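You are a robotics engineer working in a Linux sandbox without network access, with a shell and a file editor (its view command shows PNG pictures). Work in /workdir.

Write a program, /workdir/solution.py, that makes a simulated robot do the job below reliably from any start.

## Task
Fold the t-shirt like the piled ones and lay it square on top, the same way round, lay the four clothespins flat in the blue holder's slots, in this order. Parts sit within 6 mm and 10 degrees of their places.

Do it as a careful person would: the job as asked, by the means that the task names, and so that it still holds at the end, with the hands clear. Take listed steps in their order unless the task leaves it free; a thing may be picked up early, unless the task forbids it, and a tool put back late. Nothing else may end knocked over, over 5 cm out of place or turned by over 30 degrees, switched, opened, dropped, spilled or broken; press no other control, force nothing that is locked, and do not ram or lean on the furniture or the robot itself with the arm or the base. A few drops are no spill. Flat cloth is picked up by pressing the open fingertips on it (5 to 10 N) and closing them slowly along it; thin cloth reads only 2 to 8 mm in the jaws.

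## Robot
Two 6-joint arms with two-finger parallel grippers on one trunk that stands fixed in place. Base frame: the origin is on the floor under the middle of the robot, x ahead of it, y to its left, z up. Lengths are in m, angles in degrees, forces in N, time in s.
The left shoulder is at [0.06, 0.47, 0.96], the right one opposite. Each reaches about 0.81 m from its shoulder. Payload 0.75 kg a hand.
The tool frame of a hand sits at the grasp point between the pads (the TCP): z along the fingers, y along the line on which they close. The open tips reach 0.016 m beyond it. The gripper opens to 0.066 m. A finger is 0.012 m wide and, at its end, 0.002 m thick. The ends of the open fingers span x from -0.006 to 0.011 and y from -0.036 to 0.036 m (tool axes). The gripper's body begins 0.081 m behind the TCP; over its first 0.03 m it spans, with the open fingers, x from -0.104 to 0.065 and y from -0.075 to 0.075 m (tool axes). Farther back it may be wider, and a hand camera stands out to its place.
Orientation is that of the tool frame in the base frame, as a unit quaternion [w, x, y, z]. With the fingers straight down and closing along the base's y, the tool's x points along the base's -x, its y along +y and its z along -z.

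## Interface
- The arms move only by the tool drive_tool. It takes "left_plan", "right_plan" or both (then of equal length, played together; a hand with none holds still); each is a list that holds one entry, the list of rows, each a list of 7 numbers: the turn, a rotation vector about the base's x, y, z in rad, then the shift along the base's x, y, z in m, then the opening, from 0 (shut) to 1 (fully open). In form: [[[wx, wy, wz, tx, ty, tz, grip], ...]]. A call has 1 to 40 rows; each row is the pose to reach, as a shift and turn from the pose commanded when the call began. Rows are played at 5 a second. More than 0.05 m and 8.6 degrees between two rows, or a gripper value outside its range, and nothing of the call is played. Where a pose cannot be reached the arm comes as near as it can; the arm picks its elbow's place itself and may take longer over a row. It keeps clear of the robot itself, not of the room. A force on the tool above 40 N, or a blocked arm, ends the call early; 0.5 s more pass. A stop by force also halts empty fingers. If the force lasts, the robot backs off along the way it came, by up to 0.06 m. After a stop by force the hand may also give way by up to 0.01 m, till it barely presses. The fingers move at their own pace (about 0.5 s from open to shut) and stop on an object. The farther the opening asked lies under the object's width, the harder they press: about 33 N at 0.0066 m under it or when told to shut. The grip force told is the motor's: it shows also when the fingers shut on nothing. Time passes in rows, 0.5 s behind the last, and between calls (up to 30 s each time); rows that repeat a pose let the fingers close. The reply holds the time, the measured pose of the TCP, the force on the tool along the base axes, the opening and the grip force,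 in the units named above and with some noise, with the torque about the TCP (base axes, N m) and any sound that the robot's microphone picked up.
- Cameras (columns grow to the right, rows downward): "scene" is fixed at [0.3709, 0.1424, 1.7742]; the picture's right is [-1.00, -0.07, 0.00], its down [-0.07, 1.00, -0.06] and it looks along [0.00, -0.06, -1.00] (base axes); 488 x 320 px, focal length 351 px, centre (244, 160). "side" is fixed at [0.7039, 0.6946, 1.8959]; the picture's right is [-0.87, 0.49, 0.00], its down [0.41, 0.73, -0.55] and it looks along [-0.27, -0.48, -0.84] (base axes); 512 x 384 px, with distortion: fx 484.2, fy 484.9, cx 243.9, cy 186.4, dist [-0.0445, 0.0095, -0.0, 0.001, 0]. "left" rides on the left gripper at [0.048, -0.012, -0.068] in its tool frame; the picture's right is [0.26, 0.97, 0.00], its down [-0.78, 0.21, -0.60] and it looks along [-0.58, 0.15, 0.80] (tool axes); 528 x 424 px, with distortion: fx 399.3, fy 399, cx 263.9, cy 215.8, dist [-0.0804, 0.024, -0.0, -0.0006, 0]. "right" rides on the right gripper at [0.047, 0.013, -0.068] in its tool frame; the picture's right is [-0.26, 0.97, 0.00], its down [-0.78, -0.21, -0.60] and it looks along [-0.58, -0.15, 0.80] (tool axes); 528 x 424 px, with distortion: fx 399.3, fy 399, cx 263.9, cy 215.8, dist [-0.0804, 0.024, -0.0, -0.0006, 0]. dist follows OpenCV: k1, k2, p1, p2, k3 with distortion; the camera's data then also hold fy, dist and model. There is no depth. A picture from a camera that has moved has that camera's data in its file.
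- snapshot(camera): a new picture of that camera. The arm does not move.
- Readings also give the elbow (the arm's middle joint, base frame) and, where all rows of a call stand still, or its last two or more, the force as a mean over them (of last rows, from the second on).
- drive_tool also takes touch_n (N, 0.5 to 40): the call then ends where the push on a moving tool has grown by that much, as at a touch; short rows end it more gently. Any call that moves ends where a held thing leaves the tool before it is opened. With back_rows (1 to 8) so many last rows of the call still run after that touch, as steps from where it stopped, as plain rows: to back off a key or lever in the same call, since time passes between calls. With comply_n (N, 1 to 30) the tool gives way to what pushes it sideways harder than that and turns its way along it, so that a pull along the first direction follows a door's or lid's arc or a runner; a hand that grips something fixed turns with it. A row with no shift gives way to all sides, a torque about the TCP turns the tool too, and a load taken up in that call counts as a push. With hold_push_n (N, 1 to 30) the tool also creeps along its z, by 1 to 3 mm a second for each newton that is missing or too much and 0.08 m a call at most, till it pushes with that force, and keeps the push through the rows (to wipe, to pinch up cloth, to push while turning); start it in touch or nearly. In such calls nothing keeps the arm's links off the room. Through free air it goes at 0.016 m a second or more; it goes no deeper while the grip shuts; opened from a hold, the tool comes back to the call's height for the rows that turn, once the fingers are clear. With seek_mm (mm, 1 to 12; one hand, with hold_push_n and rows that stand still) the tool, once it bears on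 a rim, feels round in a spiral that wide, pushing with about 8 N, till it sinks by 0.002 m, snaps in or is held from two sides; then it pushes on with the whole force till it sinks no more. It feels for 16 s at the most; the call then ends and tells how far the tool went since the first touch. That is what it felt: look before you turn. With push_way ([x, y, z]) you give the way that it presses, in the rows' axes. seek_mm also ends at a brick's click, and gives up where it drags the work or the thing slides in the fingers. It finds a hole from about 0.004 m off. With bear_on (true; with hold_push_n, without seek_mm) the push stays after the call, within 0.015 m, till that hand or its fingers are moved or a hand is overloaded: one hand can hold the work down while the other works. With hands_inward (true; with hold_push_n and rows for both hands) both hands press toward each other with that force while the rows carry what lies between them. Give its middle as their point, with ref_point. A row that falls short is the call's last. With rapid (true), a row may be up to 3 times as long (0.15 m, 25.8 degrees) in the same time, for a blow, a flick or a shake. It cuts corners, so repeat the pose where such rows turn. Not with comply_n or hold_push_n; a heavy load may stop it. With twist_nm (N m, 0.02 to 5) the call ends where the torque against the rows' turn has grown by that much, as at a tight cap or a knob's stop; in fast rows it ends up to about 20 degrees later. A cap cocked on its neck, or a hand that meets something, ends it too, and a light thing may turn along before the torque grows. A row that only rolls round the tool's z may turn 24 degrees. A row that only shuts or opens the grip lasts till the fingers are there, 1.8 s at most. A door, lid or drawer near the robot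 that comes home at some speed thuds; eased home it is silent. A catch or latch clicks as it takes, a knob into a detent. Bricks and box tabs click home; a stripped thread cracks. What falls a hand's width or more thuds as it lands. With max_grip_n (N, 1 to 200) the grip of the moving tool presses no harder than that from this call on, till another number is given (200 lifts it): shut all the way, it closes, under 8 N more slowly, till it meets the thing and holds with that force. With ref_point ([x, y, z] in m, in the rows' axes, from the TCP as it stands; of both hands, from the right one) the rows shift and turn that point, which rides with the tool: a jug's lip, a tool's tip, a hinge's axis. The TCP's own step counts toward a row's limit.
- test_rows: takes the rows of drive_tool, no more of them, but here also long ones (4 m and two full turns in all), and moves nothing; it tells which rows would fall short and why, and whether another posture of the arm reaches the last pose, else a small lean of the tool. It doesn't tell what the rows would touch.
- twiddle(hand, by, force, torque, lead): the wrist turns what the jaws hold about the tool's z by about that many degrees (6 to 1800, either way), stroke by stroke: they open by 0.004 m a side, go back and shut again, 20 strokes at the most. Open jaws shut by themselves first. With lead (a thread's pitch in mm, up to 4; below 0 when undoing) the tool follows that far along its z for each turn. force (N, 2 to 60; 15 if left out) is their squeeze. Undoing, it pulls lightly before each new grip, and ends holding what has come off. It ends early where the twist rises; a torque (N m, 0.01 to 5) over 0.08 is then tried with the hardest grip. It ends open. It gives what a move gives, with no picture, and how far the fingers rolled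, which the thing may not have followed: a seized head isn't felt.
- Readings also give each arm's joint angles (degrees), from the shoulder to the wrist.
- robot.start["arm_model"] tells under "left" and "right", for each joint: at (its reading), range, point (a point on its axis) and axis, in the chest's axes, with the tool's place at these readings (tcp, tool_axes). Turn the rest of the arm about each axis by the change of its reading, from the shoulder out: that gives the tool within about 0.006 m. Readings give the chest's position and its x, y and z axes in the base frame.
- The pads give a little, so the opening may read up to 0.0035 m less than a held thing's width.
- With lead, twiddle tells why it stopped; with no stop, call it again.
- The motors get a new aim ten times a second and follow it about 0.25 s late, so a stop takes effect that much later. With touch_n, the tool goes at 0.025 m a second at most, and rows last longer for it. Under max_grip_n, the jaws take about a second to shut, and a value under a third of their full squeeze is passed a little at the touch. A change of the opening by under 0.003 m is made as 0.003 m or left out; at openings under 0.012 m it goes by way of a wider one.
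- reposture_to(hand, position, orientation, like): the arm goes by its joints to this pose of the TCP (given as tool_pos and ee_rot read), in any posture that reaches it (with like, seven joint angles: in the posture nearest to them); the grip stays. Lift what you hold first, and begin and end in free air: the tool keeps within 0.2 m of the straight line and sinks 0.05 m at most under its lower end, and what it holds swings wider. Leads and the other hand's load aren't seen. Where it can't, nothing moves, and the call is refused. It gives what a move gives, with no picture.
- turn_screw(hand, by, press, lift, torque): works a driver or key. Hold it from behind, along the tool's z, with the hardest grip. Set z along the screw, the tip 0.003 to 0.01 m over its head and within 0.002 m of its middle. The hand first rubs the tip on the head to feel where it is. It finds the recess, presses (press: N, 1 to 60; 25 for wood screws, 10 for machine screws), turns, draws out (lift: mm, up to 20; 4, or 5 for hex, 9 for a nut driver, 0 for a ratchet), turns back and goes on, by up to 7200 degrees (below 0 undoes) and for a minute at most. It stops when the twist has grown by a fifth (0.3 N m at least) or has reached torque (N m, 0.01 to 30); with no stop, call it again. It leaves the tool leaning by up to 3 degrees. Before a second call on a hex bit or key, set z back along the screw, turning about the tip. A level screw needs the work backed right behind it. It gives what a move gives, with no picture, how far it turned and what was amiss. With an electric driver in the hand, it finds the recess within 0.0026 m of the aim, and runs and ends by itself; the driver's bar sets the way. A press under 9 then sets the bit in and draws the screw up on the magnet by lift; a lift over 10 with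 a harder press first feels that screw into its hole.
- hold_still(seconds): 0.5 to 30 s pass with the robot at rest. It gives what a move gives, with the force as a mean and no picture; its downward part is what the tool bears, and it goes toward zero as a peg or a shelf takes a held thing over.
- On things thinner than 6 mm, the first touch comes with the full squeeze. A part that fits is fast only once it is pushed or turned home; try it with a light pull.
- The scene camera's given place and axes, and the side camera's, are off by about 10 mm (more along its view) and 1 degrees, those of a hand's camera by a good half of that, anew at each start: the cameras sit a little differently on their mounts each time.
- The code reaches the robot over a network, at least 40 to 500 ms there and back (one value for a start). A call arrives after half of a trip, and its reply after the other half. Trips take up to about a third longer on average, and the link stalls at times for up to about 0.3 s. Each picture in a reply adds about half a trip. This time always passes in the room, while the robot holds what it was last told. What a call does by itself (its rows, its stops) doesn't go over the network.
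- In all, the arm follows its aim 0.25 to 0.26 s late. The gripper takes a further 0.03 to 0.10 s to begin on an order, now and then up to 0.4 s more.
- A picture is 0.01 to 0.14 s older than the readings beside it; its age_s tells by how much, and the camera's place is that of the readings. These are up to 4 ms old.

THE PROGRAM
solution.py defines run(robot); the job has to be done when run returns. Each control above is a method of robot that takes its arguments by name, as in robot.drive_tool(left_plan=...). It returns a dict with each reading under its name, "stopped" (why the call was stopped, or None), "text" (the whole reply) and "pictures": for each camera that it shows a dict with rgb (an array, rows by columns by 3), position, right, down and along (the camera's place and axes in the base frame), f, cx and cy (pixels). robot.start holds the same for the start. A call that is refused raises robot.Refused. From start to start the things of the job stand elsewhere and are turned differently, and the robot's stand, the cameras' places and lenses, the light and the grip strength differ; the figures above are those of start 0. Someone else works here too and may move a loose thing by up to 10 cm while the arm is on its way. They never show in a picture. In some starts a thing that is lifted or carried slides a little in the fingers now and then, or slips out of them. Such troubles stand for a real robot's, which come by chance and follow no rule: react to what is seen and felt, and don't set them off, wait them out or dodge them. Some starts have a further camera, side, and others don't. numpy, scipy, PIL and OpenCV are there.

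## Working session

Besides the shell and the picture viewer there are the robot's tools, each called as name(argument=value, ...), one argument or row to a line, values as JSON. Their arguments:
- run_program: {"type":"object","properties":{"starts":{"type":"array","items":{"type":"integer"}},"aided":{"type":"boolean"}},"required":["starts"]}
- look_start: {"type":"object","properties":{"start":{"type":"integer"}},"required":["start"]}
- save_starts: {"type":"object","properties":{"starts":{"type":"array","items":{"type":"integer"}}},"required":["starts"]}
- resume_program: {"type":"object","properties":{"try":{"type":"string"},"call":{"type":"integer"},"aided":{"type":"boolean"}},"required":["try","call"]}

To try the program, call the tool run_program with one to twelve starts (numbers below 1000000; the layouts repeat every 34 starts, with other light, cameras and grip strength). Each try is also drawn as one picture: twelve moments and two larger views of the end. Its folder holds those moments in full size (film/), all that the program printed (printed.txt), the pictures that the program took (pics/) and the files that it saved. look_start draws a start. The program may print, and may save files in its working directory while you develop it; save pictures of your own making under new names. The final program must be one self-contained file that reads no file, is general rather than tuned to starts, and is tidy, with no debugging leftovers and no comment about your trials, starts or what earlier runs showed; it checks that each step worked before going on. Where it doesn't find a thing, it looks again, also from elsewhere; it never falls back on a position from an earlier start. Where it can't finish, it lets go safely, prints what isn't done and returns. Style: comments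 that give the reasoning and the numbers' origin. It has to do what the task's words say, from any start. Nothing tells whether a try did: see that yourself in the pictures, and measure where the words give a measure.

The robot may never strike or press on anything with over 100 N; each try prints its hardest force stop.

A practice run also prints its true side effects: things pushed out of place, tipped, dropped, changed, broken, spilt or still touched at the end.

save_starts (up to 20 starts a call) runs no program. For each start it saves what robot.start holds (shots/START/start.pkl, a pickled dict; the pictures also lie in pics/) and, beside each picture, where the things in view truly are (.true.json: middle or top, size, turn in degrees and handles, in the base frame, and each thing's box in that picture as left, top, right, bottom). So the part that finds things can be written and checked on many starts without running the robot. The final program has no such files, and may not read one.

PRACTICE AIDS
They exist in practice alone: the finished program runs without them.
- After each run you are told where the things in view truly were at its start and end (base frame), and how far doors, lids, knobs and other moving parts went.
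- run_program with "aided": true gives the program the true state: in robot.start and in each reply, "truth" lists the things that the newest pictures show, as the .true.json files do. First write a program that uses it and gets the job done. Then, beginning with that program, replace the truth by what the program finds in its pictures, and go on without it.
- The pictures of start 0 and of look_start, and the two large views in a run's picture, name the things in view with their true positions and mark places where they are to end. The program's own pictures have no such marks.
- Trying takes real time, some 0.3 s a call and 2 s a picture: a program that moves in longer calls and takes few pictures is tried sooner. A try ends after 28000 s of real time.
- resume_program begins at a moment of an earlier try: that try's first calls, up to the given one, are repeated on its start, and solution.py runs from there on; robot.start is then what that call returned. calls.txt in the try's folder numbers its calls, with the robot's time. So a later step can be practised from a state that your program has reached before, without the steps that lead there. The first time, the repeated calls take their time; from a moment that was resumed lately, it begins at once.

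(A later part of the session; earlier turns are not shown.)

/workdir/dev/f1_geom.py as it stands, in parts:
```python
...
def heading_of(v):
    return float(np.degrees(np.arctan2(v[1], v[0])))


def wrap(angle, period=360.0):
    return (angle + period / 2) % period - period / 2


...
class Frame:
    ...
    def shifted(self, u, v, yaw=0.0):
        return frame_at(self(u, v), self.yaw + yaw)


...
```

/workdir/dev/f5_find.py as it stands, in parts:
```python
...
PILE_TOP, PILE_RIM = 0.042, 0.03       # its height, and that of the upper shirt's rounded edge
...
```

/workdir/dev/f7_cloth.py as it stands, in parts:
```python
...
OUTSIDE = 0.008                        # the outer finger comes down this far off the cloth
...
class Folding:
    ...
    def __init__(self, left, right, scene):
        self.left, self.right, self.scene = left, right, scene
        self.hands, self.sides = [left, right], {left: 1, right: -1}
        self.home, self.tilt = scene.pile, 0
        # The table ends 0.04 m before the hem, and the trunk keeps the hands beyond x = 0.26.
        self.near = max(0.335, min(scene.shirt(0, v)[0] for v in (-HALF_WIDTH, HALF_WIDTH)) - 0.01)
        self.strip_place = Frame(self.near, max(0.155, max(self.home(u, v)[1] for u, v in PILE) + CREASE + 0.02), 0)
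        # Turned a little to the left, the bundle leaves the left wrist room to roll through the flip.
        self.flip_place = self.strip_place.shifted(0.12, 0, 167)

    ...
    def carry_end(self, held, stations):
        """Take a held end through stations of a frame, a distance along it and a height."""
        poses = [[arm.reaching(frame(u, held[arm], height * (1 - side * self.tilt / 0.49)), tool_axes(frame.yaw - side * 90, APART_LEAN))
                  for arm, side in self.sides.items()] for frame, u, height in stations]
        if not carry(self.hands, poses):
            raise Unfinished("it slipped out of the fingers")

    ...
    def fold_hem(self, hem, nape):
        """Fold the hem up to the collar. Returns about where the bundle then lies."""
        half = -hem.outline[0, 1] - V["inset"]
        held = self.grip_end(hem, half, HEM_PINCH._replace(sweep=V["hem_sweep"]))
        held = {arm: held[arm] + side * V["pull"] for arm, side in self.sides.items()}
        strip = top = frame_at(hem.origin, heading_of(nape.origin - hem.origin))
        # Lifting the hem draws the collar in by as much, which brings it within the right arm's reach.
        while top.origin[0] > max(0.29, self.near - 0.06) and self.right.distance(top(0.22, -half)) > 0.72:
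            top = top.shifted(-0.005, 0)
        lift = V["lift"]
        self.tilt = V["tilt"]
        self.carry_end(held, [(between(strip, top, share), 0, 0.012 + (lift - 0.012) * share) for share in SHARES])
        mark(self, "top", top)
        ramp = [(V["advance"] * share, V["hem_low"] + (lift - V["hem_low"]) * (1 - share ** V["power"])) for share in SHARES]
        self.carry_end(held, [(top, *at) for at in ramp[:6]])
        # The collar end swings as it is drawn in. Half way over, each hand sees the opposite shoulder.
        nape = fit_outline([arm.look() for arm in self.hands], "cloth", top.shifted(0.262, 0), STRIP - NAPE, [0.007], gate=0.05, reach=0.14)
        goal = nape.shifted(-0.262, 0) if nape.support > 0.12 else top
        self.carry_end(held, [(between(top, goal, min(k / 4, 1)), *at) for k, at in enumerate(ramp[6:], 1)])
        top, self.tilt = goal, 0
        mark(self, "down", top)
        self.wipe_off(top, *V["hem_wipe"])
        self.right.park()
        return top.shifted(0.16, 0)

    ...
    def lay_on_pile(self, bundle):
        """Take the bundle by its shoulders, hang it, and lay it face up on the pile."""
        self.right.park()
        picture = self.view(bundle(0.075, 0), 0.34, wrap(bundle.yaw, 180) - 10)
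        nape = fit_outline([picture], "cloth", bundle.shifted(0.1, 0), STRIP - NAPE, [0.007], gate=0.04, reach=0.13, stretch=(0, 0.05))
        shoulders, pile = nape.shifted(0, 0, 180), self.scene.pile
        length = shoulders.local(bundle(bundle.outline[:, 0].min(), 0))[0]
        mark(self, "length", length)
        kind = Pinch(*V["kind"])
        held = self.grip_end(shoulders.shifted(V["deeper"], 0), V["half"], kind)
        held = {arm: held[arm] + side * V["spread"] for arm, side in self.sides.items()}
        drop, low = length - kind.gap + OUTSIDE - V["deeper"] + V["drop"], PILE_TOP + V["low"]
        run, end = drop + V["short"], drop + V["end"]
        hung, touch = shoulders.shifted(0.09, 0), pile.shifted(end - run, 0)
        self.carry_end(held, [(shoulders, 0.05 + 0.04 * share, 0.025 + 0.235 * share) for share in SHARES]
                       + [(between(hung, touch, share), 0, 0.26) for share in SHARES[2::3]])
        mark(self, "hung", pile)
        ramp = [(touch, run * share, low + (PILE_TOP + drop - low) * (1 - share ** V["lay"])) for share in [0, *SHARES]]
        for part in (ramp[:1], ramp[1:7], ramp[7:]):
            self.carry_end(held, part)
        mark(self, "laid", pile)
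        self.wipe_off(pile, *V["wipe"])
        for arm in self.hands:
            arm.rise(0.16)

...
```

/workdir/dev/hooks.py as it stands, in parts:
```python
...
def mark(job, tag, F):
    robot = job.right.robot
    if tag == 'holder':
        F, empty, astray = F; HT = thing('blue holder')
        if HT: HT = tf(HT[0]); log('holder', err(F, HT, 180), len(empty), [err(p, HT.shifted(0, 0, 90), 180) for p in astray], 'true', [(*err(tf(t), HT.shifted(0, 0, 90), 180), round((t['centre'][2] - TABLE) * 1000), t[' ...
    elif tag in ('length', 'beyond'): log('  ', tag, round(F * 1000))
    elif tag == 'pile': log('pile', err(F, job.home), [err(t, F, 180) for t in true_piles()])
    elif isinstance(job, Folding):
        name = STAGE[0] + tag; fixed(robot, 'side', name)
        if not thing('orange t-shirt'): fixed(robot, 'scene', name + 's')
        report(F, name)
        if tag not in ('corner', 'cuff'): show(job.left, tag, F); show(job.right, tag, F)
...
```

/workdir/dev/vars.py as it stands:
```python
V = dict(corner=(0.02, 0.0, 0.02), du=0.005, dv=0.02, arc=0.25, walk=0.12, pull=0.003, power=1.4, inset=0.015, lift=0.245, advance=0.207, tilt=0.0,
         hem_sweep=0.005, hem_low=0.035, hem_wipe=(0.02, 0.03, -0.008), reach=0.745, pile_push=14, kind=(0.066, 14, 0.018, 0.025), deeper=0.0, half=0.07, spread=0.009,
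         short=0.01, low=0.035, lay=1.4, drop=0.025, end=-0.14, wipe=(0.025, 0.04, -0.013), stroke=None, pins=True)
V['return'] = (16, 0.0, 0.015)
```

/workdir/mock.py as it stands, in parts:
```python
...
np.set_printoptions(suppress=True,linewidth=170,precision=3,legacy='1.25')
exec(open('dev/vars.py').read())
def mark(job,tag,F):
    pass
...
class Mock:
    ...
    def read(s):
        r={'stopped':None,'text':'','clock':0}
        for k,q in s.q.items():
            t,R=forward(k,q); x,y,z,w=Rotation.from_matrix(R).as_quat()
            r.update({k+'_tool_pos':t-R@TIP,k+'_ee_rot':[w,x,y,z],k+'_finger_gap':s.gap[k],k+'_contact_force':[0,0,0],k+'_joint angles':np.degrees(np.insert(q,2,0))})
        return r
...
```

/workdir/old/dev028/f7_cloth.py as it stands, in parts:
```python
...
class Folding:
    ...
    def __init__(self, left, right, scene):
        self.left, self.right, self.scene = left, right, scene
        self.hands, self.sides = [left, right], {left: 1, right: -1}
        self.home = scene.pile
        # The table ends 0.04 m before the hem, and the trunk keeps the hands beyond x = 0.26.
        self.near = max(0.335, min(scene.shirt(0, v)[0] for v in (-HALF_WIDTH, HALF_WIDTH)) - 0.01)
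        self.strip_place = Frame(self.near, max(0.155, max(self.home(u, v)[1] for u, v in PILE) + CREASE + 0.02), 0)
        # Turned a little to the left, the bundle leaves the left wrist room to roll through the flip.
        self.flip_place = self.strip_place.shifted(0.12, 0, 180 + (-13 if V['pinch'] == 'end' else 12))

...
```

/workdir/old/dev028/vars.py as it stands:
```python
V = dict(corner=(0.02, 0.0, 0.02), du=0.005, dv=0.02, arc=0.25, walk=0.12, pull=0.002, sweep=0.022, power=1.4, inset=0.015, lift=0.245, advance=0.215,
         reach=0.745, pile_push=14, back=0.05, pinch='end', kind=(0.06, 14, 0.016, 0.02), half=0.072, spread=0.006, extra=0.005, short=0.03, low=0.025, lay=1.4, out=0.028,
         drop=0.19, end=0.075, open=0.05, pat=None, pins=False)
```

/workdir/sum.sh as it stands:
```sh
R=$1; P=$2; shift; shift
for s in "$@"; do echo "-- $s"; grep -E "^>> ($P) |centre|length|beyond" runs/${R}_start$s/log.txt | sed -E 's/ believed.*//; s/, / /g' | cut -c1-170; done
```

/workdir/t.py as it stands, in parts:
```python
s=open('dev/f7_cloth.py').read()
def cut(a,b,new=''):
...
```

View /workdir/pics/a.png

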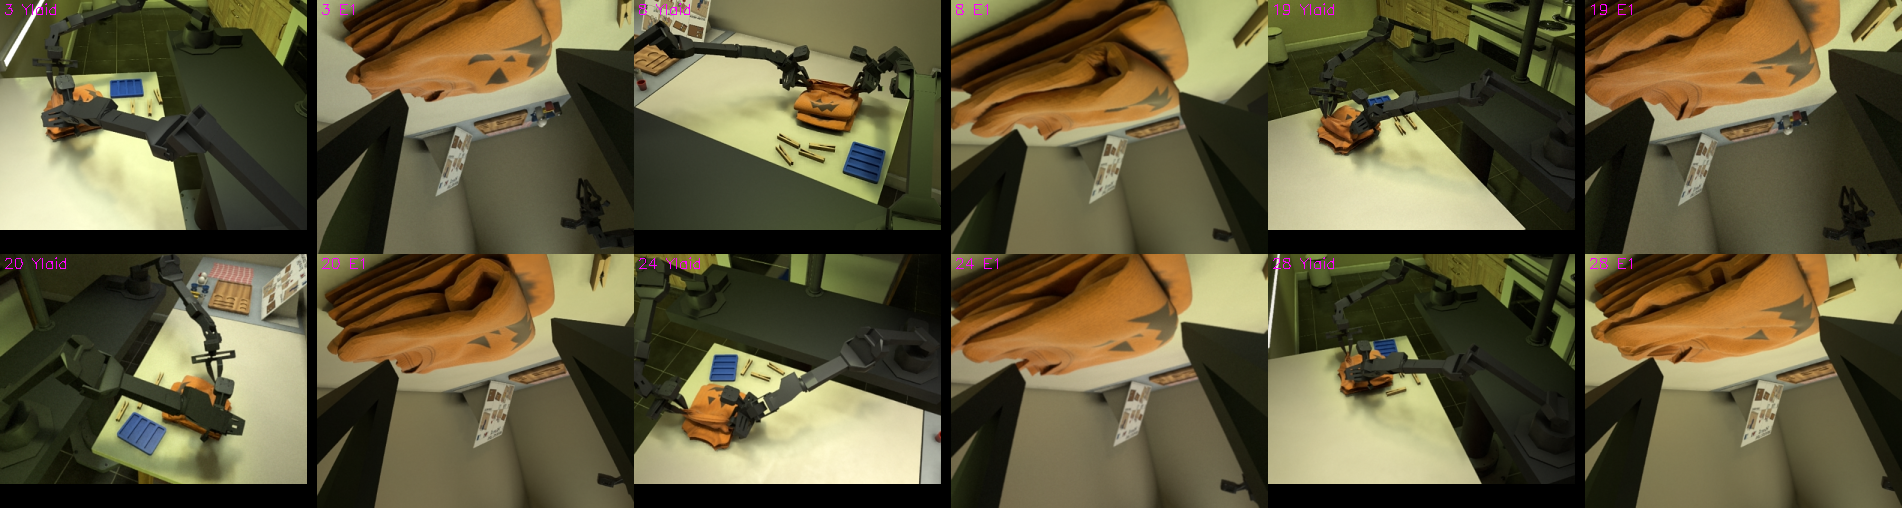

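```bash
cd /workdir; cp -r dev old/dev031; python3 - <<'E'
import re
f='dev/f7_cloth.py'; s=open(f).read()
s=s.replace("self.home, self.tilt = scene.pile, 0","self.home = scene.pile")
s=s.replace("height * (1 - side * self.tilt / 0.49))","height)")
s=s.replace('''        self.tilt = V["tilt"]\n''','''        ahead = 0.507 - lift\n''')
s=s.replace('ramp = [(V["advance"] * share,','ramp = [((ahead - V["shortfall"]) * share,')
s=s.replace('top.shifted(0.262, 0)','top.shifted(ahead, 0)').replace('nape.shifted(-0.262, 0)','nape.shifted(-ahead, 0)')
s=s.replace("top, self.tilt = goal, 0","top = goal")
s=s.replace('''        drop, low = length - kind.gap + OUTSIDE - V["deeper"] + V["drop"], PILE_TOP + V["low"]
        run, end = drop + V["short"], drop + V["end"]
        hung, touch = shoulders.shifted(0.09, 0), pile.shifted(end - run, 0)
''','''        drop, low = length - kind.gap + OUTSIDE - V["deeper"] + V["drop"] + (0.025 - kind.sweep) / 2, PILE_TOP + V["low"]
        run, end = drop + V["short"], drop + V["end"]
        skew = wrap(shoulders.yaw + 90 - heading_of(self.left.tip - self.right.tip))
        mark(self, "skew", skew / 1000)
        hung, touch = shoulders.shifted(0.09, 0), pile.shifted(end, 0, skew).shifted(-run, 0)
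''')
open(f,'w').write(s)
f='dev/hooks.py'; s=open(f).read(); s=s.replace("('length', 'beyond')","('length', 'beyond', 'skew')"); open(f,'w').write(s)
f='dev/vars.py'; s=open(f).read(); s=s.replace("advance=0.207, tilt=0.0","shortfall=0.055").replace("end=-0.14","end=-0.163"); open(f,'w').write(s)
E
cat > dev/y6.py <<'E'
B_ = dict(lift=0.235, shortfall=0.075); C_ = dict(kind=(0.066, 14, 0.018, 0.04)); D_ = dict(lift=0.23, shortfall=0.085, deeper=0.012)
VARIANTS = {1: {}, 0: {}, 5: B_, 4: B_, 16: C_, 6: C_, 26: D_, 10: D_, 27: {**B_, **C_}, 11: {**B_, **C_}, 31: {**B_, 'deeper': 0.006}, 32: {**B_, 'kind': (0.066, 14, 0.018, 0.033), 'deeper': 0.006}}
E
python3 build.py f dbg vars hooks y6 && cat build.py | head -30; grep -n "start_id" dev/*.py | head -3; timeout 500 python3 mock.py 1 2>&1 | tail -5
```

```text
"""build.py part... : joins dev parts into solution.py ('f' = all final parts); start_id maps saved starts"""
import sys,glob,pickle,os,json
ids=json.load(open('ids.json'))
for f in glob.glob('shots/*/start.pkl'):
    s=int(f.split('/')[1])
    if s not in ids.values():
        ids['%.4f_%.4f_%.4f'%tuple(pickle.load(open(f,'rb'))['pictures']['scene']['position'])]=s
json.dump(ids,open('ids.json','w'))
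files=[]
for p in sys.argv[1:]: files+=sorted(glob.glob('dev/f[0-9]*.py')) if p=='f' else sorted(glob.glob(f'dev/f[{p[1:]}]_*.py')) if p[0]=='f' else [f'dev/{p}.py']
src=''.join(open(f).read().rstrip('\n')+'\n\n\n' for f in files).rstrip('\n')+'\n'
if 'start_id(' in src:
    src+=f"\nIDS={ids}\ndef start_id(robot):\n    return IDS.get('%.4f_%.4f_%.4f'%tuple(robot.start['pictures']['scene']['position']),-1)\n"
compile(src,'solution.py','exec')
open('solution.py','w').write(src)
dev/e2.py:16:    v = {3: 'A', 8: 'B', 12: 'C', 25: 'D'}[start_id(robot)]
dev/e3.py:42:    v = V[start_id(robot)]; log(v)
dev/e5.py:2:    A = Arms(robot); rng = np.random.default_rng(start_id(robot)); out = []
1 parked 2 in [] y 0.16 [] 274 45 1536 {'T:lJ6': 111, 'M:rJ6': 110}
```

run_program(
  starts=[0,1,4,5,6,10,11,16,26,27,31,32],
  aided=true,
)

```text
start 0: the program ran to its end; ended at 623 s after 407 calls; force stops 0; side effects: none; picture: runs/032_start0/film.png
truly, at the start (base frame, m): orange t-shirt middle [0.581, 0.391, 0.742], its own corners (two of the hem, then the upper outer ends) [[0.353, 0.22, 0.742], [0.346, 0.553, 0.742], [0.691, 0.646, 0.743], [0.701, 0.141, 0.743]], the middle of its top edge [0.784, 0.395, 0.742], 100% lying open; blue holder middle [0.405, -0.156, 0.746], turned -85.0 degrees; clothespin middle [0.363, -0.016, 0.748], turned 87.0 degrees; clothespin middle [0.309, -0.093, 0.748], turned 89.0 degrees; clothespin middle [0.469, -0.035, 0.748], turned 138.0 degrees; clothespin middle [0.467, 0.111, 0.748], turned -178.0 degrees; folded orange t-shirt middle [0.677, -0.062, 0.771], turned -59.0 degrees; folded orange t-shirt middle [0.682, -0.057, 0.75], turned -61.0 degrees
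truly, at the end (base frame, m): orange t-shirt middle [0.673, -0.055, 0.794], its own corners (two of the hem, then the upper outer ends) [[0.74, 0.052, 0.798], [0.775, -0.032, 0.797], [0.645, -0.008, 0.795], [0.704, -0.093, 0.787]], the middle of its top edge [0.748, -0.004, 0.796], 29% lying open; blue holder middle [0.406, -0.156, 0.746], turned -85.0 degrees; clothespin middle [0.408, -0.173, 0.754], turned 6.0 degrees; clothespin middle [0.401, -0.11, 0.754], turned 5.0 degrees; clothespin middle [0.407, -0.141, 0.754], turned 5.0 degrees; clothespin middle [0.412, -0.204, 0.754], turned -176.0 degrees

start 1: the program ran to its end; ended at 597 s after 368 calls; force stops 0; side effects: none; picture: runs/032_start1/film.png
truly, at the start (base frame, m): orange t-shirt middle [0.561, 0.237, 0.742], its own corners (two of the hem, then the upper outer ends) [[0.328, 0.073, 0.742], [0.331, 0.406, 0.742], [0.679, 0.488, 0.743], [0.673, -0.017, 0.743]], the middle of its top edge [0.764, 0.235, 0.742], 100% lying open; blue holder middle [0.384, -0.305, 0.746], turned -81.0 degrees; clothespin middle [0.339, -0.029, 0.748], turned 104.0 degrees; clothespin middle [0.297, -0.139, 0.748], turned -79.0 degrees; clothespin middle [0.369, -0.146, 0.748], turned 60.0 degrees; clothespin middle [0.422, -0.015, 0.748], turned -81.0 degrees; folded orange t-shirt middle [0.612, -0.222, 0.771], turned -100.0 degrees; folded orange t-shirt middle [0.622, -0.224, 0.75], turned -103.0 degrees
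truly, at the end (base frame, m): orange t-shirt middle [0.605, -0.216, 0.794], its own corners (two of the hem, then the upper outer ends) [[0.719, -0.191, 0.799], [0.67, -0.298, 0.794], [0.618, -0.163, 0.796], [0.594, -0.251, 0.789]], the middle of its top edge [0.684, -0.253, 0.787], 28% lying open; blue holder middle [0.384, -0.305, 0.746], turned -81.0 degrees; clothespin middle [0.392, -0.352, 0.754], turned 9.0 degrees; clothespin middle [0.388, -0.321, 0.754], turned -170.0 degrees; clothespin middle [0.383, -0.289, 0.754], turned 10.0 degrees; clothespin middle [0.376, -0.259, 0.754], turned -169.0 degrees

start 4: the program ran to its end; ended at 726 s after 392 calls; force stops 0; side effects: none; picture: runs/032_start4/film.png
truly, at the start (base frame, m): orange t-shirt middle [0.58, 0.223, 0.742], its own corners (two of the hem, then the upper outer ends) [[0.338, 0.072, 0.742], [0.36, 0.404, 0.742], [0.711, 0.467, 0.743], [0.678, -0.037, 0.743]], the middle of its top edge [0.782, 0.209, 0.742], 100% lying open; blue holder middle [0.375, -0.303, 0.746], turned -95.0 degrees; clothespin middle [0.343, -0.095, 0.748], turned 103.0 degrees; clothespin middle [0.403, -0.045, 0.748], turned -66.0 degrees; clothespin middle [0.42, -0.161, 0.748], turned -99.0 degrees; clothespin middle [0.466, -0.215, 0.748], turned -87.0 degrees; folded orange t-shirt middle [0.614, -0.224, 0.771], turned -90.0 degrees; folded orange t-shirt middle [0.624, -0.221, 0.75], turned -92.0 degrees
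truly, at the end (base frame, m): orange t-shirt middle [0.572, -0.177, 0.8], its own corners (two of the hem, then the upper outer ends) [[0.661, -0.147, 0.788], [0.516, -0.227, 0.786], [0.619, -0.152, 0.802], [0.579, -0.225, 0.783]], the middle of its top edge [0.696, -0.207, 0.783], 26% lying open; blue holder middle [0.375, -0.303, 0.746], turned -95.0 degrees; clothespin middle [0.381, -0.256, 0.754], turned -6.0 degrees; clothespin middle [0.373, -0.32, 0.754], turned 174.0 degrees; clothespin middle [0.371, -0.352, 0.754], turned 175.0 degrees; clothespin middle [0.377, -0.287, 0.754], turned 174.0 degrees; mustard pot middle [0.397, 0.579, 0.757], turned 90.0 degrees; pepper pot middle [0.357, 0.634, 0.768], turned 90.0 degrees; salt pot middle [0.432, 0.634, 0.768], turned 90.0 degrees; egg spoon middle [0.395, 0.685, 0.748], turned -88.0 degrees; egg spoon middle [0.395, 0.734, 0.748], turned -92.0 degrees; egg cup middle [0.359, 0.797, 0.758], turned 90.0 degrees; egg cup middle [0.431, 0.797, 0.758], turned 90.0 degrees

start 5: the program ran to its end; ended at 786 s after 407 calls; force stops 0; side effects: none; picture: runs/032_start5/film.png
truly, at the start (base frame, m): orange t-shirt middle [0.527, 0.249, 0.742], its own corners (two of the hem, then the upper outer ends) [[0.328, 0.045, 0.742], [0.27, 0.373, 0.742], [0.596, 0.518, 0.743], [0.684, 0.02, 0.743]], the middle of its top edge [0.727, 0.284, 0.742], 100% lying open; blue holder middle [0.29, -0.233, 0.746], turned -84.0 degrees; clothespin middle [0.252, -0.077, 0.748], turned 89.0 degrees; clothespin middle [0.294, -0.081, 0.748], turned -91.0 degrees; clothespin middle [0.455, -0.009, 0.748], turned 78.0 degrees; clothespin middle [0.369, 0.004, 0.748], turned -123.0 degrees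; folded orange t-shirt middle [0.587, -0.187, 0.771], turned -95.0 degrees; folded orange t-shirt middle [0.597, -0.189, 0.75], turned -98.0 degrees
truly, at the end (base frame, m): orange t-shirt middle [0.545, -0.149, 0.795], its own corners (two of the hem, then the upper outer ends) [[0.65, -0.127, 0.791], [0.486, -0.032, 0.742], [0.595, -0.133, 0.799], [0.558, -0.161, 0.782]], the middle of its top edge [0.67, -0.182, 0.783], 30% lying open; blue holder middle [0.292, -0.234, 0.746], turned -85.0 degrees; clothespin middle [0.294, -0.251, 0.754], turned 6.0 degrees; clothespin middle [0.291, -0.218, 0.754], turned -176.0 degrees; clothespin middle [0.287, -0.187, 0.754], turned 6.0 degrees; clothespin middle [0.296, -0.282, 0.754], turned -175.0 degrees; mustard pot middle [0.297, 0.629, 0.757], turned 90.0 degrees; salt pot middle [0.332, 0.684, 0.768], turned 90.0 degrees; pepper pot middle [0.257, 0.684, 0.768], turned 90.0 degrees; egg spoon middle [0.295, 0.735, 0.748], turned -88.0 degrees; egg spoon middle [0.295, 0.784, 0.748], turned -92.0 degrees

start 6: the program ran to its end; ended at 652 s after 330 calls; force stops 0; side effects: none; picture: runs/032_start6/film.png
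truly, at the start (base frame, m): orange t-shirt middle [0.494, 0.239, 0.742], its own corners (two of the hem, then the upper outer ends) [[0.255, 0.083, 0.742], [0.271, 0.416, 0.742], [0.621, 0.485, 0.743], [0.597, -0.019, 0.743]], the middle of its top edge [0.697, 0.229, 0.742], 100% lying open; blue holder middle [0.322, -0.287, 0.746], turned 168.0 degrees; clothespin middle [0.298, -0.042, 0.748], turned -112.0 degrees; clothespin middle [0.266, -0.176, 0.748], turned -16.0 degrees; clothespin middle [0.41, -0.047, 0.748], turned 104.0 degrees; clothespin middle [0.344, -0.157, 0.748], turned -94.0 degrees; folded orange t-shirt middle [0.603, -0.251, 0.771], turned -79.0 degrees; folded orange t-shirt middle [0.614, -0.238, 0.75], turned -82.0 degrees
truly, at the end (base frame, m): orange t-shirt middle [0.569, -0.251, 0.792], its own corners (two of the hem, then the upper outer ends) [[0.65, -0.161, 0.801], [0.678, -0.28, 0.791], [0.581, -0.198, 0.802], [0.585, -0.296, 0.787]], the middle of its top edge [0.667, -0.229, 0.787], 29% lying open; blue holder middle [0.323, -0.287, 0.746], turned 168.0 degrees; clothespin middle [0.369, -0.296, 0.754], turned -102.0 degrees; clothespin middle [0.278, -0.276, 0.754], turned 78.0 degrees; clothespin middle [0.336, -0.29, 0.754], turned 78.0 degrees; clothespin middle [0.308, -0.284, 0.754], turned -102.0 degrees; mustard pot middle [0.297, 0.579, 0.757], turned 90.0 degrees; salt pot middle [0.332, 0.634, 0.768], turned 90.0 degrees; pepper pot middle [0.257, 0.634, 0.768], turned 90.0 degrees; egg spoon middle [0.295, 0.685, 0.748], turned -88.0 degrees; egg spoon middle [0.295, 0.734, 0.748], turned -92.0 degrees; egg cup middle [0.331, 0.797, 0.758], turned 90.0 degrees; egg cup middle [0.259, 0.797, 0.758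], turned 90.0 degrees; breakfast tray middle [0.497, 0.783, 0.751], turned -90.0 degrees; folded orange t-shirt middle [0.601, -0.253, 0.771], turned -80.0 degrees

start 10: the program ran to its end; ended at 601 s after 349 calls; force stops 0; side effects: ps pile was pushed out of place; picture: runs/032_start10/film.png
truly, at the start (base frame, m): orange t-shirt middle [0.51, 0.231, 0.742], its own corners (two of the hem, then the upper outer ends) [[0.274, 0.07, 0.742], [0.283, 0.403, 0.742], [0.632, 0.48, 0.743], [0.618, -0.024, 0.743]], the middle of its top edge [0.713, 0.226, 0.742], 100% lying open; blue holder middle [0.278, -0.307, 0.746], turned -85.0 degrees; clothespin middle [0.244, -0.088, 0.748], turned 73.0 degrees; clothespin middle [0.291, -0.169, 0.748], turned -90.0 degrees; clothespin middle [0.39, -0.088, 0.748], turned -34.0 degrees; clothespin middle [0.373, -0.224, 0.748], turned -102.0 degrees; folded orange t-shirt middle [0.584, -0.192, 0.771], turned -73.0 degrees; folded orange t-shirt middle [0.593, -0.18, 0.75], turned -76.0 degrees
truly, at the end (base frame, m): orange t-shirt middle [0.526, -0.156, 0.797], its own corners (two of the hem, then the upper outer ends) [[0.594, -0.103, 0.788], [0.466, -0.106, 0.802], [0.571, -0.13, 0.798], [0.53, -0.139, 0.782]], the middle of its top edge [0.661, -0.149, 0.783], 30% lying open; blue holder middle [0.278, -0.307, 0.746], turned -85.0 degrees; clothespin middle [0.279, -0.323, 0.754], turned 5.0 degrees; clothespin middle [0.277, -0.29, 0.754], turned -174.0 degrees; clothespin middle [0.283, -0.355, 0.754], turned 5.0 degrees; clothespin middle [0.274, -0.258, 0.754], turned -174.0 degrees; salt pot middle [0.332, 0.634, 0.768], turned 90.0 degrees; egg spoon middle [0.295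, 0.734, 0.748], turned -92.0 degrees; egg cup middle [0.331, 0.797, 0.758], turned 90.0 degrees; egg cup middle [0.259, 0.797, 0.758], turned 90.0 degrees; breakfast tray middle [0.497, 0.783, 0.751], turned -90.0 degrees

start 11: the program ran to its end; ended at 810 s after 466 calls; force stops 0; side effects: ps holder on the floor; ps pin0 on the floor; ps pin1 on the floor; ps pin2 on the floor; ps pin3 on the floor; picture: runs/032_start11/film.png
truly, at the start (base frame, m): orange t-shirt middle [0.577, 0.305, 0.742], its own corners (two of the hem, then the upper outer ends) [[0.345, 0.139, 0.742], [0.346, 0.472, 0.742], [0.692, 0.557, 0.743], [0.691, 0.052, 0.743]], the middle of its top edge [0.78, 0.305, 0.742], 100% lying open; blue holder middle [0.427, -0.281, 0.746], turned -177.0 degrees; clothespin middle [0.351, -0.061, 0.748], turned -63.0 degrees; clothespin middle [0.374, -0.164, 0.748], turned -98.0 degrees; clothespin middle [0.502, -0.018, 0.748], turned 35.0 degrees; clothespin middle [0.446, -0.098, 0.748], turned -8.0 degrees
truly, at the end (base frame, m): orange t-shirt middle [0.655, -0.179, 0.796], its own corners (two of the hem, then the upper outer ends) [[0.762, -0.149, 0.792], [0.702, -0.254, 0.797], [0.67, -0.131, 0.794], [0.643, -0.219, 0.813]], the middle of its top edge [0.744, -0.212, 0.788], 26% lying open; blue holder middle [0.275, 0.069, 0.03], turned 101.0 degrees; clothespin middle [-0.154, -0.206, 0.008], turned -54.0 degrees; clothespin middle [0.429, 0.115, 0.008], turned 112.0 degrees; clothespin middle [-0.515, -0.479, 0.008], turned -39.0 degrees; clothespin middle [0.363, 0.008, 0.007], turned -134.0 degrees; mustard pot middle [0.397, 0.629, 0.757], turned 90.0 degrees; pepper pot middle [0.357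, 0.684, 0.768], turned 90.0 degrees; salt pot middle [0.432, 0.684, 0.768], turned 90.0 degrees; egg spoon middle [0.395, 0.735, 0.748], turned -88.0 degrees; egg spoon middle [0.395, 0.784, 0.748], turned -92.0 degrees
The clothespins are not done: the holder was not found

start 16: the program ran to its end; ended at 655 s after 386 calls; force stops 0; side effects: none; picture: runs/032_start16/film.png
truly, at the start (base frame, m): orange t-shirt middle [0.532, 0.34, 0.742], its own corners (two of the hem, then the upper outer ends) [[0.302, 0.172, 0.742], [0.299, 0.505, 0.742], [0.645, 0.593, 0.743], [0.648, 0.089, 0.743]], the middle of its top edge [0.735, 0.342, 0.742], 100% lying open; blue holder middle [0.349, -0.207, 0.746], turned 76.0 degrees; clothespin middle [0.285, 0.013, 0.748], turned 81.0 degrees; clothespin middle [0.345, -0.057, 0.748], turned -108.0 degrees; clothespin middle [0.405, -0.022, 0.748], turned 86.0 degrees; clothespin middle [0.425, 0.084, 0.748], turned 147.0 degrees; folded orange t-shirt middle [0.623, -0.156, 0.771], turned -80.0 degrees; folded orange t-shirt middle [0.634, -0.144, 0.75], turned -83.0 degrees
truly, at the end (base frame, m): orange t-shirt middle [0.602, -0.15, 0.794], its own corners (two of the hem, then the upper outer ends) [[0.691, -0.088, 0.796], [0.704, -0.174, 0.798], [0.605, -0.09, 0.799], [0.618, -0.202, 0.791]], the middle of its top edge [0.704, -0.135, 0.788], 27% lying open; blue holder middle [0.348, -0.213, 0.746], turned 78.0 degrees; clothespin middle [0.351, -0.2, 0.754], turned -13.0 degrees; clothespin middle [0.336, -0.257, 0.754], turned 167.0 degrees; clothespin middle [0.357, -0.167, 0.754], turned -12.0 degrees; clothespin middle [0.344, -0.231, 0.754], turned -12.0 degrees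; mustard pot middle [0.347, 0.679, 0.757], turned 90.0 degrees; pepper pot middle [0.307, 0.734, 0.768], turned 90.0 degrees; salt pot middle [0.382, 0.734, 0.768], turned 90.0 degrees; egg spoon middle [0.344, 0.786, 0.748], turned -88.0 degrees

start 26: the program ran to its end; ended at 603 s after 364 calls; force stops 0; side effects: none; picture: runs/032_start26/film.png
truly, at the start (base frame, m): orange t-shirt middle [0.522, 0.363, 0.742], its own corners (two of the hem, then the upper outer ends) [[0.286, 0.203, 0.742], [0.296, 0.536, 0.742], [0.644, 0.612, 0.743], [0.629, 0.107, 0.743]], the middle of its top edge [0.725, 0.357, 0.742], 100% lying open; blue holder middle [0.332, -0.146, 0.746], turned -61.0 degrees; clothespin middle [0.282, 0.009, 0.748], turned 88.0 degrees; clothespin middle [0.331, 0.058, 0.748], turned -101.0 degrees; clothespin middle [0.4, 0.04, 0.748], turned 82.0 degrees; clothespin middle [0.454, -0.026, 0.748], turned -94.0 degrees; folded orange t-shirt middle [0.632, -0.071, 0.771], turned -64.0 degrees; folded orange t-shirt middle [0.639, -0.065, 0.75], turned -67.0 degrees
truly, at the end (base frame, m): orange t-shirt middle [0.61, -0.062, 0.801], its own corners (two of the hem, then the upper outer ends) [[0.673, -0.01, 0.783], [0.592, -0.055, 0.783], [0.628, -0.012, 0.806], [0.637, -0.046, 0.782]], the middle of its top edge [0.672, -0.037, 0.815], 22% lying open; blue holder middle [0.332, -0.146, 0.746], turned -61.0 degrees; clothespin middle [0.342, -0.159, 0.754], turned 29.0 degrees; clothespin middle [0.325, -0.133, 0.754], turned -150.0 degrees; clothespin middle [0.312, -0.103, 0.754], turned 29.0 degrees; clothespin middle [0.358, -0.187, 0.756], turned -150.0 degrees; mustard pot middle [0.347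, 0.729, 0.757], turned 90.0 degrees; pepper pot middle [0.307, 0.784, 0.768], turned 90.0 degrees; salt pot middle [0.382, 0.784, 0.768], turned 90.0 degrees

start 27: the program ran to its end; ended at 619 s after 382 calls; force stops 0; side effects: none; picture: runs/032_start27/film.png
truly, at the start (base frame, m): orange t-shirt middle [0.518, 0.301, 0.742], its own corners (two of the hem, then the upper outer ends) [[0.287, 0.134, 0.742], [0.287, 0.467, 0.742], [0.633, 0.553, 0.743], [0.633, 0.048, 0.743]], the middle of its top edge [0.721, 0.301, 0.742], 100% lying open; blue holder middle [0.346, -0.193, 0.746], turned -86.0 degrees; clothespin middle [0.293, 0.006, 0.748], turned -114.0 degrees; clothespin middle [0.348, -0.001, 0.748], turned -88.0 degrees; clothespin middle [0.393, -0.052, 0.748], turned 93.0 degrees; clothespin middle [0.434, 0.062, 0.748], turned 169.0 degrees; folded orange t-shirt middle [0.543, -0.142, 0.771], turned -89.0 degrees; folded orange t-shirt middle [0.553, -0.139, 0.75], turned -92.0 degrees
truly, at the end (base frame, m): orange t-shirt middle [0.494, -0.094, 0.788], its own corners (two of the hem, then the upper outer ends) [[0.587, -0.077, 0.794], [0.448, -0.022, 0.741], [0.554, -0.067, 0.803], [0.536, -0.157, 0.783]], the middle of its top edge [0.621, -0.101, 0.783], 27% lying open; blue holder middle [0.347, -0.19, 0.746], turned -86.0 degrees; clothespin middle [0.351, -0.238, 0.754], turned -177.0 degrees; clothespin middle [0.347, -0.205, 0.754], turned -177.0 degrees; clothespin middle [0.346, -0.175, 0.754], turned 4.0 degrees; clothespin middle [0.345, -0.143, 0.754], turned -176.0 degrees; mustard pot middle [0.347, 0.679, 0.757], turned 90.0 degrees; pepper pot middle [0.307, 0.734, 0.768],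 turned 90.0 degrees; salt pot middle [0.382, 0.734, 0.768], turned 90.0 degrees; egg spoon middle [0.345, 0.785, 0.748], turned -88.0 degrees

start 31: the program ran to its end; ended at 889 s after 566 calls; force stops 0; side effects: ps pile was pushed out of place; picture: runs/032_start31/film.png
truly, at the start (base frame, m): orange t-shirt middle [0.56, 0.321, 0.742], its own corners (two of the hem, then the upper outer ends) [[0.325, 0.16, 0.742], [0.332, 0.493, 0.742], [0.681, 0.571, 0.743], [0.668, 0.067, 0.742]], the middle of its top edge [0.763, 0.316, 0.742], 100% lying open; blue holder middle [0.41, -0.192, 0.746], turned 145.0 degrees; clothespin middle [0.383, 0.062, 0.748], turned 75.0 degrees; clothespin middle [0.444, 0.014, 0.748], turned -80.0 degrees; clothespin middle [0.575, 0.03, 0.748], turned 146.0 degrees; clothespin middle [0.504, -0.035, 0.748], turned -100.0 degrees; folded orange t-shirt middle [0.69, -0.151, 0.771], turned -89.0 degrees; folded orange t-shirt middle [0.7, -0.147, 0.75], turned -91.0 degrees
truly, at the end (base frame, m): orange t-shirt middle [0.671, -0.131, 0.793], its own corners (two of the hem, then the upper outer ends) [[0.769, -0.085, 0.797], [0.762, -0.187, 0.795], [0.689, -0.076, 0.798], [0.682, -0.183, 0.79]], the middle of its top edge [0.755, -0.146, 0.809], 27% lying open; blue holder middle [0.417, -0.196, 0.746], turned 144.0 degrees; clothespin middle [0.406, -0.185, 0.754], turned 53.0 degrees; clothespin middle [0.429, -0.207, 0.754], turned -126.0 degrees; clothespin middle [0.6, 0.059, 0.747], turned 153.0 degrees; clothespin middle [0.38, -0.167, 0.754], turned -126.0 degrees; mustard pot middle [0.397, 0.679, 0.757], turned 90.0 degrees; pepper pot middle [0.357, 0.734, 0.768], turned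 90.0 degrees; salt pot middle [0.432, 0.734, 0.768], turned 90.0 degrees; egg spoon middle [0.395, 0.785, 0.748], turned -88.0 degrees
The clothespins are not done: not all clothespins lie in the holder's slots

start 32: the program ran to its end; ended at 646 s after 394 calls; force stops 0; side effects: none; picture: runs/032_start32/film.png
truly, at the start (base frame, m): orange t-shirt middle [0.577, 0.295, 0.742], its own corners (two of the hem, then the upper outer ends) [[0.356, 0.115, 0.742], [0.336, 0.447, 0.742], [0.676, 0.554, 0.743], [0.707, 0.051, 0.743]], the middle of its top edge [0.779, 0.308, 0.742], 100% lying open; blue holder middle [0.425, -0.233, 0.746], turned 179.0 degrees; clothespin middle [0.319, -0.102, 0.748], turned 111.0 degrees; clothespin middle [0.479, 0.048, 0.748], turned 144.0 degrees; clothespin middle [0.397, -0.041, 0.748], turned 114.0 degrees; clothespin middle [0.571, -0.025, 0.748], turned 105.0 degrees; folded orange t-shirt middle [0.695, -0.203, 0.771], turned -97.0 degrees
truly, at the end (base frame, m): orange t-shirt middle [0.669, -0.188, 0.796], its own corners (two of the hem, then the upper outer ends) [[0.774, -0.148, 0.807], [0.745, -0.251, 0.788], [0.704, -0.146, 0.806], [0.687, -0.243, 0.793]], the middle of its top edge [0.774, -0.196, 0.799], 25% lying open; blue holder middle [0.428, -0.233, 0.746], turned 179.0 degrees; clothespin middle [0.41, -0.231, 0.754], turned 90.0 degrees; clothespin middle [0.381, -0.232, 0.754], turned -91.0 degrees; clothespin middle [0.477, -0.234, 0.754], turned 89.0 degrees; clothespin middle [0.443, -0.234, 0.754], turned 90.0 degrees; mustard pot middle [0.397, 0.629, 0.757], turned 90.0 degrees; pepper pot middle [0.357, 0.684, 0.768], turned 90.0 degrees; salt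 pot middle [0.432, 0.684, 0.768], turned 90.0 degrees
```

```bash
cd /workdir; A="0 1 6 16 4 5 11 27 10 26 31 32"; python3 ev.py 032 E0 $A; bash sum.sh 032 "Hdown|E|F" $A | grep -v "^>> F"; PILE=1 H=0.19 W=0.16 RES=0.001 Z=0.05 C=6 python3 rect.py 032 E0 $A; cp pics/a.png pics/f0.png;  H=0.15 W=0.14 RES=0.0009 Z=0.02 C=6 python3 rect.py 032 T0 $A; cp pics/a.png pics/t0.png
```

```text
     0 near L(-105   98) R( -80  -89) far L( 102  107) R( 110  -83) neck(  75   10) hem   91 | seen far  116 left  109 right  -97 | top  82 len 208
     1 near L( -93   98) R( -97  -92) far L( 111   78) R( 102  -86) neck(  74  -19) hem   81 | seen far  110 left  102 right  -97 | top  85 len 205
     6 near L(-116  105) R(-123  -85) far L(  82   96) R(  83  -87) neck(  68   15) hem   66 | seen far   94 left  106 right -100 | top  75 len 213
    16 near L(-113   92) R(-114  -97) far L(  87   82) R(  88  -83) neck(  81    4) hem   74 | seen far  106 left   93 right -103 | top  79 len 219
     4 near L( -98  102) R( -91  -56) far L(  91   91) R(  82  -77) neck(  95   12) hem   -2 | seen far  111 left  114 right  -87 | top  99 len 206
     5 near L(-100  131) R(-115  -52) far L(  82   92) R(  95  -84) neck(  90   -3) hem   -1 | seen far  109 left  112 right  -89 | top  88 len 216
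    11 near L(-125   86) R( -94  -91) far L(  79   99) R(  73  -81) neck(  59  -20) hem   50 | seen far   96 left  107 right  -96 | top  84 len 205
    27 near L(-118  119) R(-140  -38) far L(  83   89) R(  88  -83) neck(  95    5) hem  -20 | seen far  107 left  113 right  -85 | top  78 len 236
    10 near L(-125   94) R(-105  -77) far L(  77   90) R(  89  -72) neck(  94   12) hem   -6 | seen far  112 left  101 right  -86 | top  88 len 227
    26 near L(-107   78) R(-102  -44) far L(  78   97) R(  94  -57) neck(  50   14) hem   16 | seen far  128 left  102 right  -86 | top  97 len 233
    31 near L(-111   92) R(-110  -95) far L(  79   90) R(  90  -86) neck(  46  -19) hem   70 | seen far  137 left   98 right -131 | top  92 len 248
    32 near L(-109  107) R(-116  -78) far L(  87   72) R(  70  -80) neck(  60   11) hem   63 | seen far   93 left  111 right  -91 | top  99 len 205
  mean near L(-110  100) R(-107  -74) far L(  86   90) R(  89  -80) neck(  74    2) hem   40 | seen far  110 left  106 right  -96 | top  87
    sd near L(  10   14) R(  15   20) far L(  10    9) R(  11    8) neck(  17   13) hem   38 | seen far   13 left    6 right   12 | top   8
-- 0
>> Hdown [(208 -49 58) (203 45 41) (166 -53 12) (179 42 9) (266 4 2)] 0.27 58
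   length 214
>> E [(98 62 58) (84 -28 59) (-17 58 59) (-8 -44 49) (75 10 60)] 0.29 82
  centre (-14.9 4.3) pile (-67.7 8.8 -0.4)
   beyond 26
  centre (-13.6 4.4) pile (12.5 2.0 -1.4)
-- 1
>> Hdown [(236 -74 33) (227 70 18) (169 -57 6) (173 44 9) (265 1 2)] 0.28 55
   length 222
>> E [(95 49 60) (67 -61 55) (-9 57 55) (-15 -33 49) (74 -19 49)] 0.28 85
  centre (-12.0 3.6) pile (-118.9 74.2 -2.3)
   beyond 0
  centre (-10.8 3.0) pile (2.2 0.6 -1.3)
-- 6
>> Hdown [(235 -73 38) (231 54 32) (173 -53 5) (160 54 16) (264 2 2)] 0.29 52
   length 219
>> E [(63 83 61) (70 -39 52) (-13 61 63) (-25 -38 47) (68 15 47)] 0.29 75
  centre (-33.0 8.5) pile (-54.9 111.1 -0.0)
   beyond 0
  centre (-31.2 7.5) pile (-3.6 -1.8 -1.0)
-- 16
>> Hdown [(234 -57 48) (229 51 41) (176 -64 4) (178 52 9) (271 2 2)] 0.28 54
   length 225
>> E [(72 47 58) (76 -38 55) (-13 58 61) (-16 -55 51) (81 4 49)] 0.27 79
  centre (-24.7 -1.7) pile (-53.1 56.2 0.4)
   beyond 0
  centre (-22.1 -4.2) pile (4.2 17.1 0.4)
-- 4
>> Hdown [(203 -51 51) (188 34 42) (188 -58 4) (172 46 15) (278 0 2)] 0.29 53
   length 234
>> E [(69 49 53) (-73 -36 47) (15 59 65) (-18 -22 43) (95 12 43)] 0.25 99
  centre (-28.0 23.0) pile (-93.9 95.3 -0.5)
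   beyond 0
  centre (-17.0 14.0) pile (-25.5 32.7 -0.5)
-- 5
>> Hdown [(214 -45 50) (214 72 25) (183 -51 8) (171 62 14) (272 4 2)] 0.29 56
   length 235
>> E [(80 44 52) (-83 115 2) (11 51 61) (-7 2 43) (90 -3 43)] 0.28 88
  centre (-27.5 15.7) pile (-69.7 74.2 0.3)
   beyond 0
  centre (-20.0 10.3) pile (-30.6 21.6 0.3)
-- 11
>> Hdown [(217 -45 50) (215 69 17) (186 -29 15) (182 45 12) (273 3 2)] 0.29 56
   length 228
>> E [(72 44 52) (29 -59 53) (-24 50 57) (-36 -41 75) (59 -20 55)] 0.25 84
  centre (-30.4 0.2) pile (-141.4 70.8 -2.4)
   beyond 0
  centre (-29.3 -0.6) pile (5.7 -0.9 -2.4)
-- 27
>> Hdown [(208 -46 56) (195 45 35) (192 -60 8) (189 41 9) (279 4 2)] 0.3 57
   length 241
>> E [(54 43 54) (-93 104 1) (21 51 63) (1 -38 44) (95 5 43)] 0.29 78
  centre (-37.0 21.0) pile (-3.9 16.4 -1.0)
  centre (-37.0 21.0) pile (-3.9 16.4 -1.0)
-- 10
>> Hdown [(211 -45 40) (207 47 43) (189 -48 6) (192 46 11) (277 -1 2)] 0.3 48
   length 241
>> E [(57 35 48) (-68 66 64) (9 46 65) (-14 19 42) (94 12 43)] 0.27 88
  centre (-33.9 15.6) pile (-28.3 52.1 -0.1)
   beyond 0
  centre (-21.9 3.6) pile (-25.0 45.8 -0.1)
-- 26
>> Hdown [(195 -26 50) (220 57 31) (196 -53 8) (198 46 12) (283 3 2)] 0.29 53
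   length 243
>> E [(62 38 43) (-30 32 43) (20 56 66) (14 21 42) (50 14 75)] 0.22 97
  centre (-17.0 17.9) pile (1.8 1.3 -0.4)
  centre (-17.0 17.9) pile (1.8 1.3 -0.4)
-- 31
>> Hdown [(216 -47 48) (223 66 32) (188 -54 5) (173 49 17) (278 3 2)] 0.29 53
   length 227
>> E [(76 44 57) (64 -57 56) (-6 55 61) (-11 -52 50) (46 -19 75)] 0.26 92
  centre (-23.0 -0.6) pile (-112.1 86.3 -0.2)
   beyond 0
  centre (-22.0 -3.0) pile (2.6 23.0 -1.2)
-- 32
>> Hdown [(226 -80 39) (202 39 38) (189 -56 5) (187 49 7) (277 -3 2)] 0.29 53
   length 231
>> E [(71 61 69) (55 -42 49) (-2 54 65) (-3 -43 52) (60 11 78)] 0.25 99
  centre (-29.1 9.0) pile (-146.6 106.8 0.6)
   beyond 0
  centre (-27.1 7.7) pile (1.4 2.1 -0.4)
```

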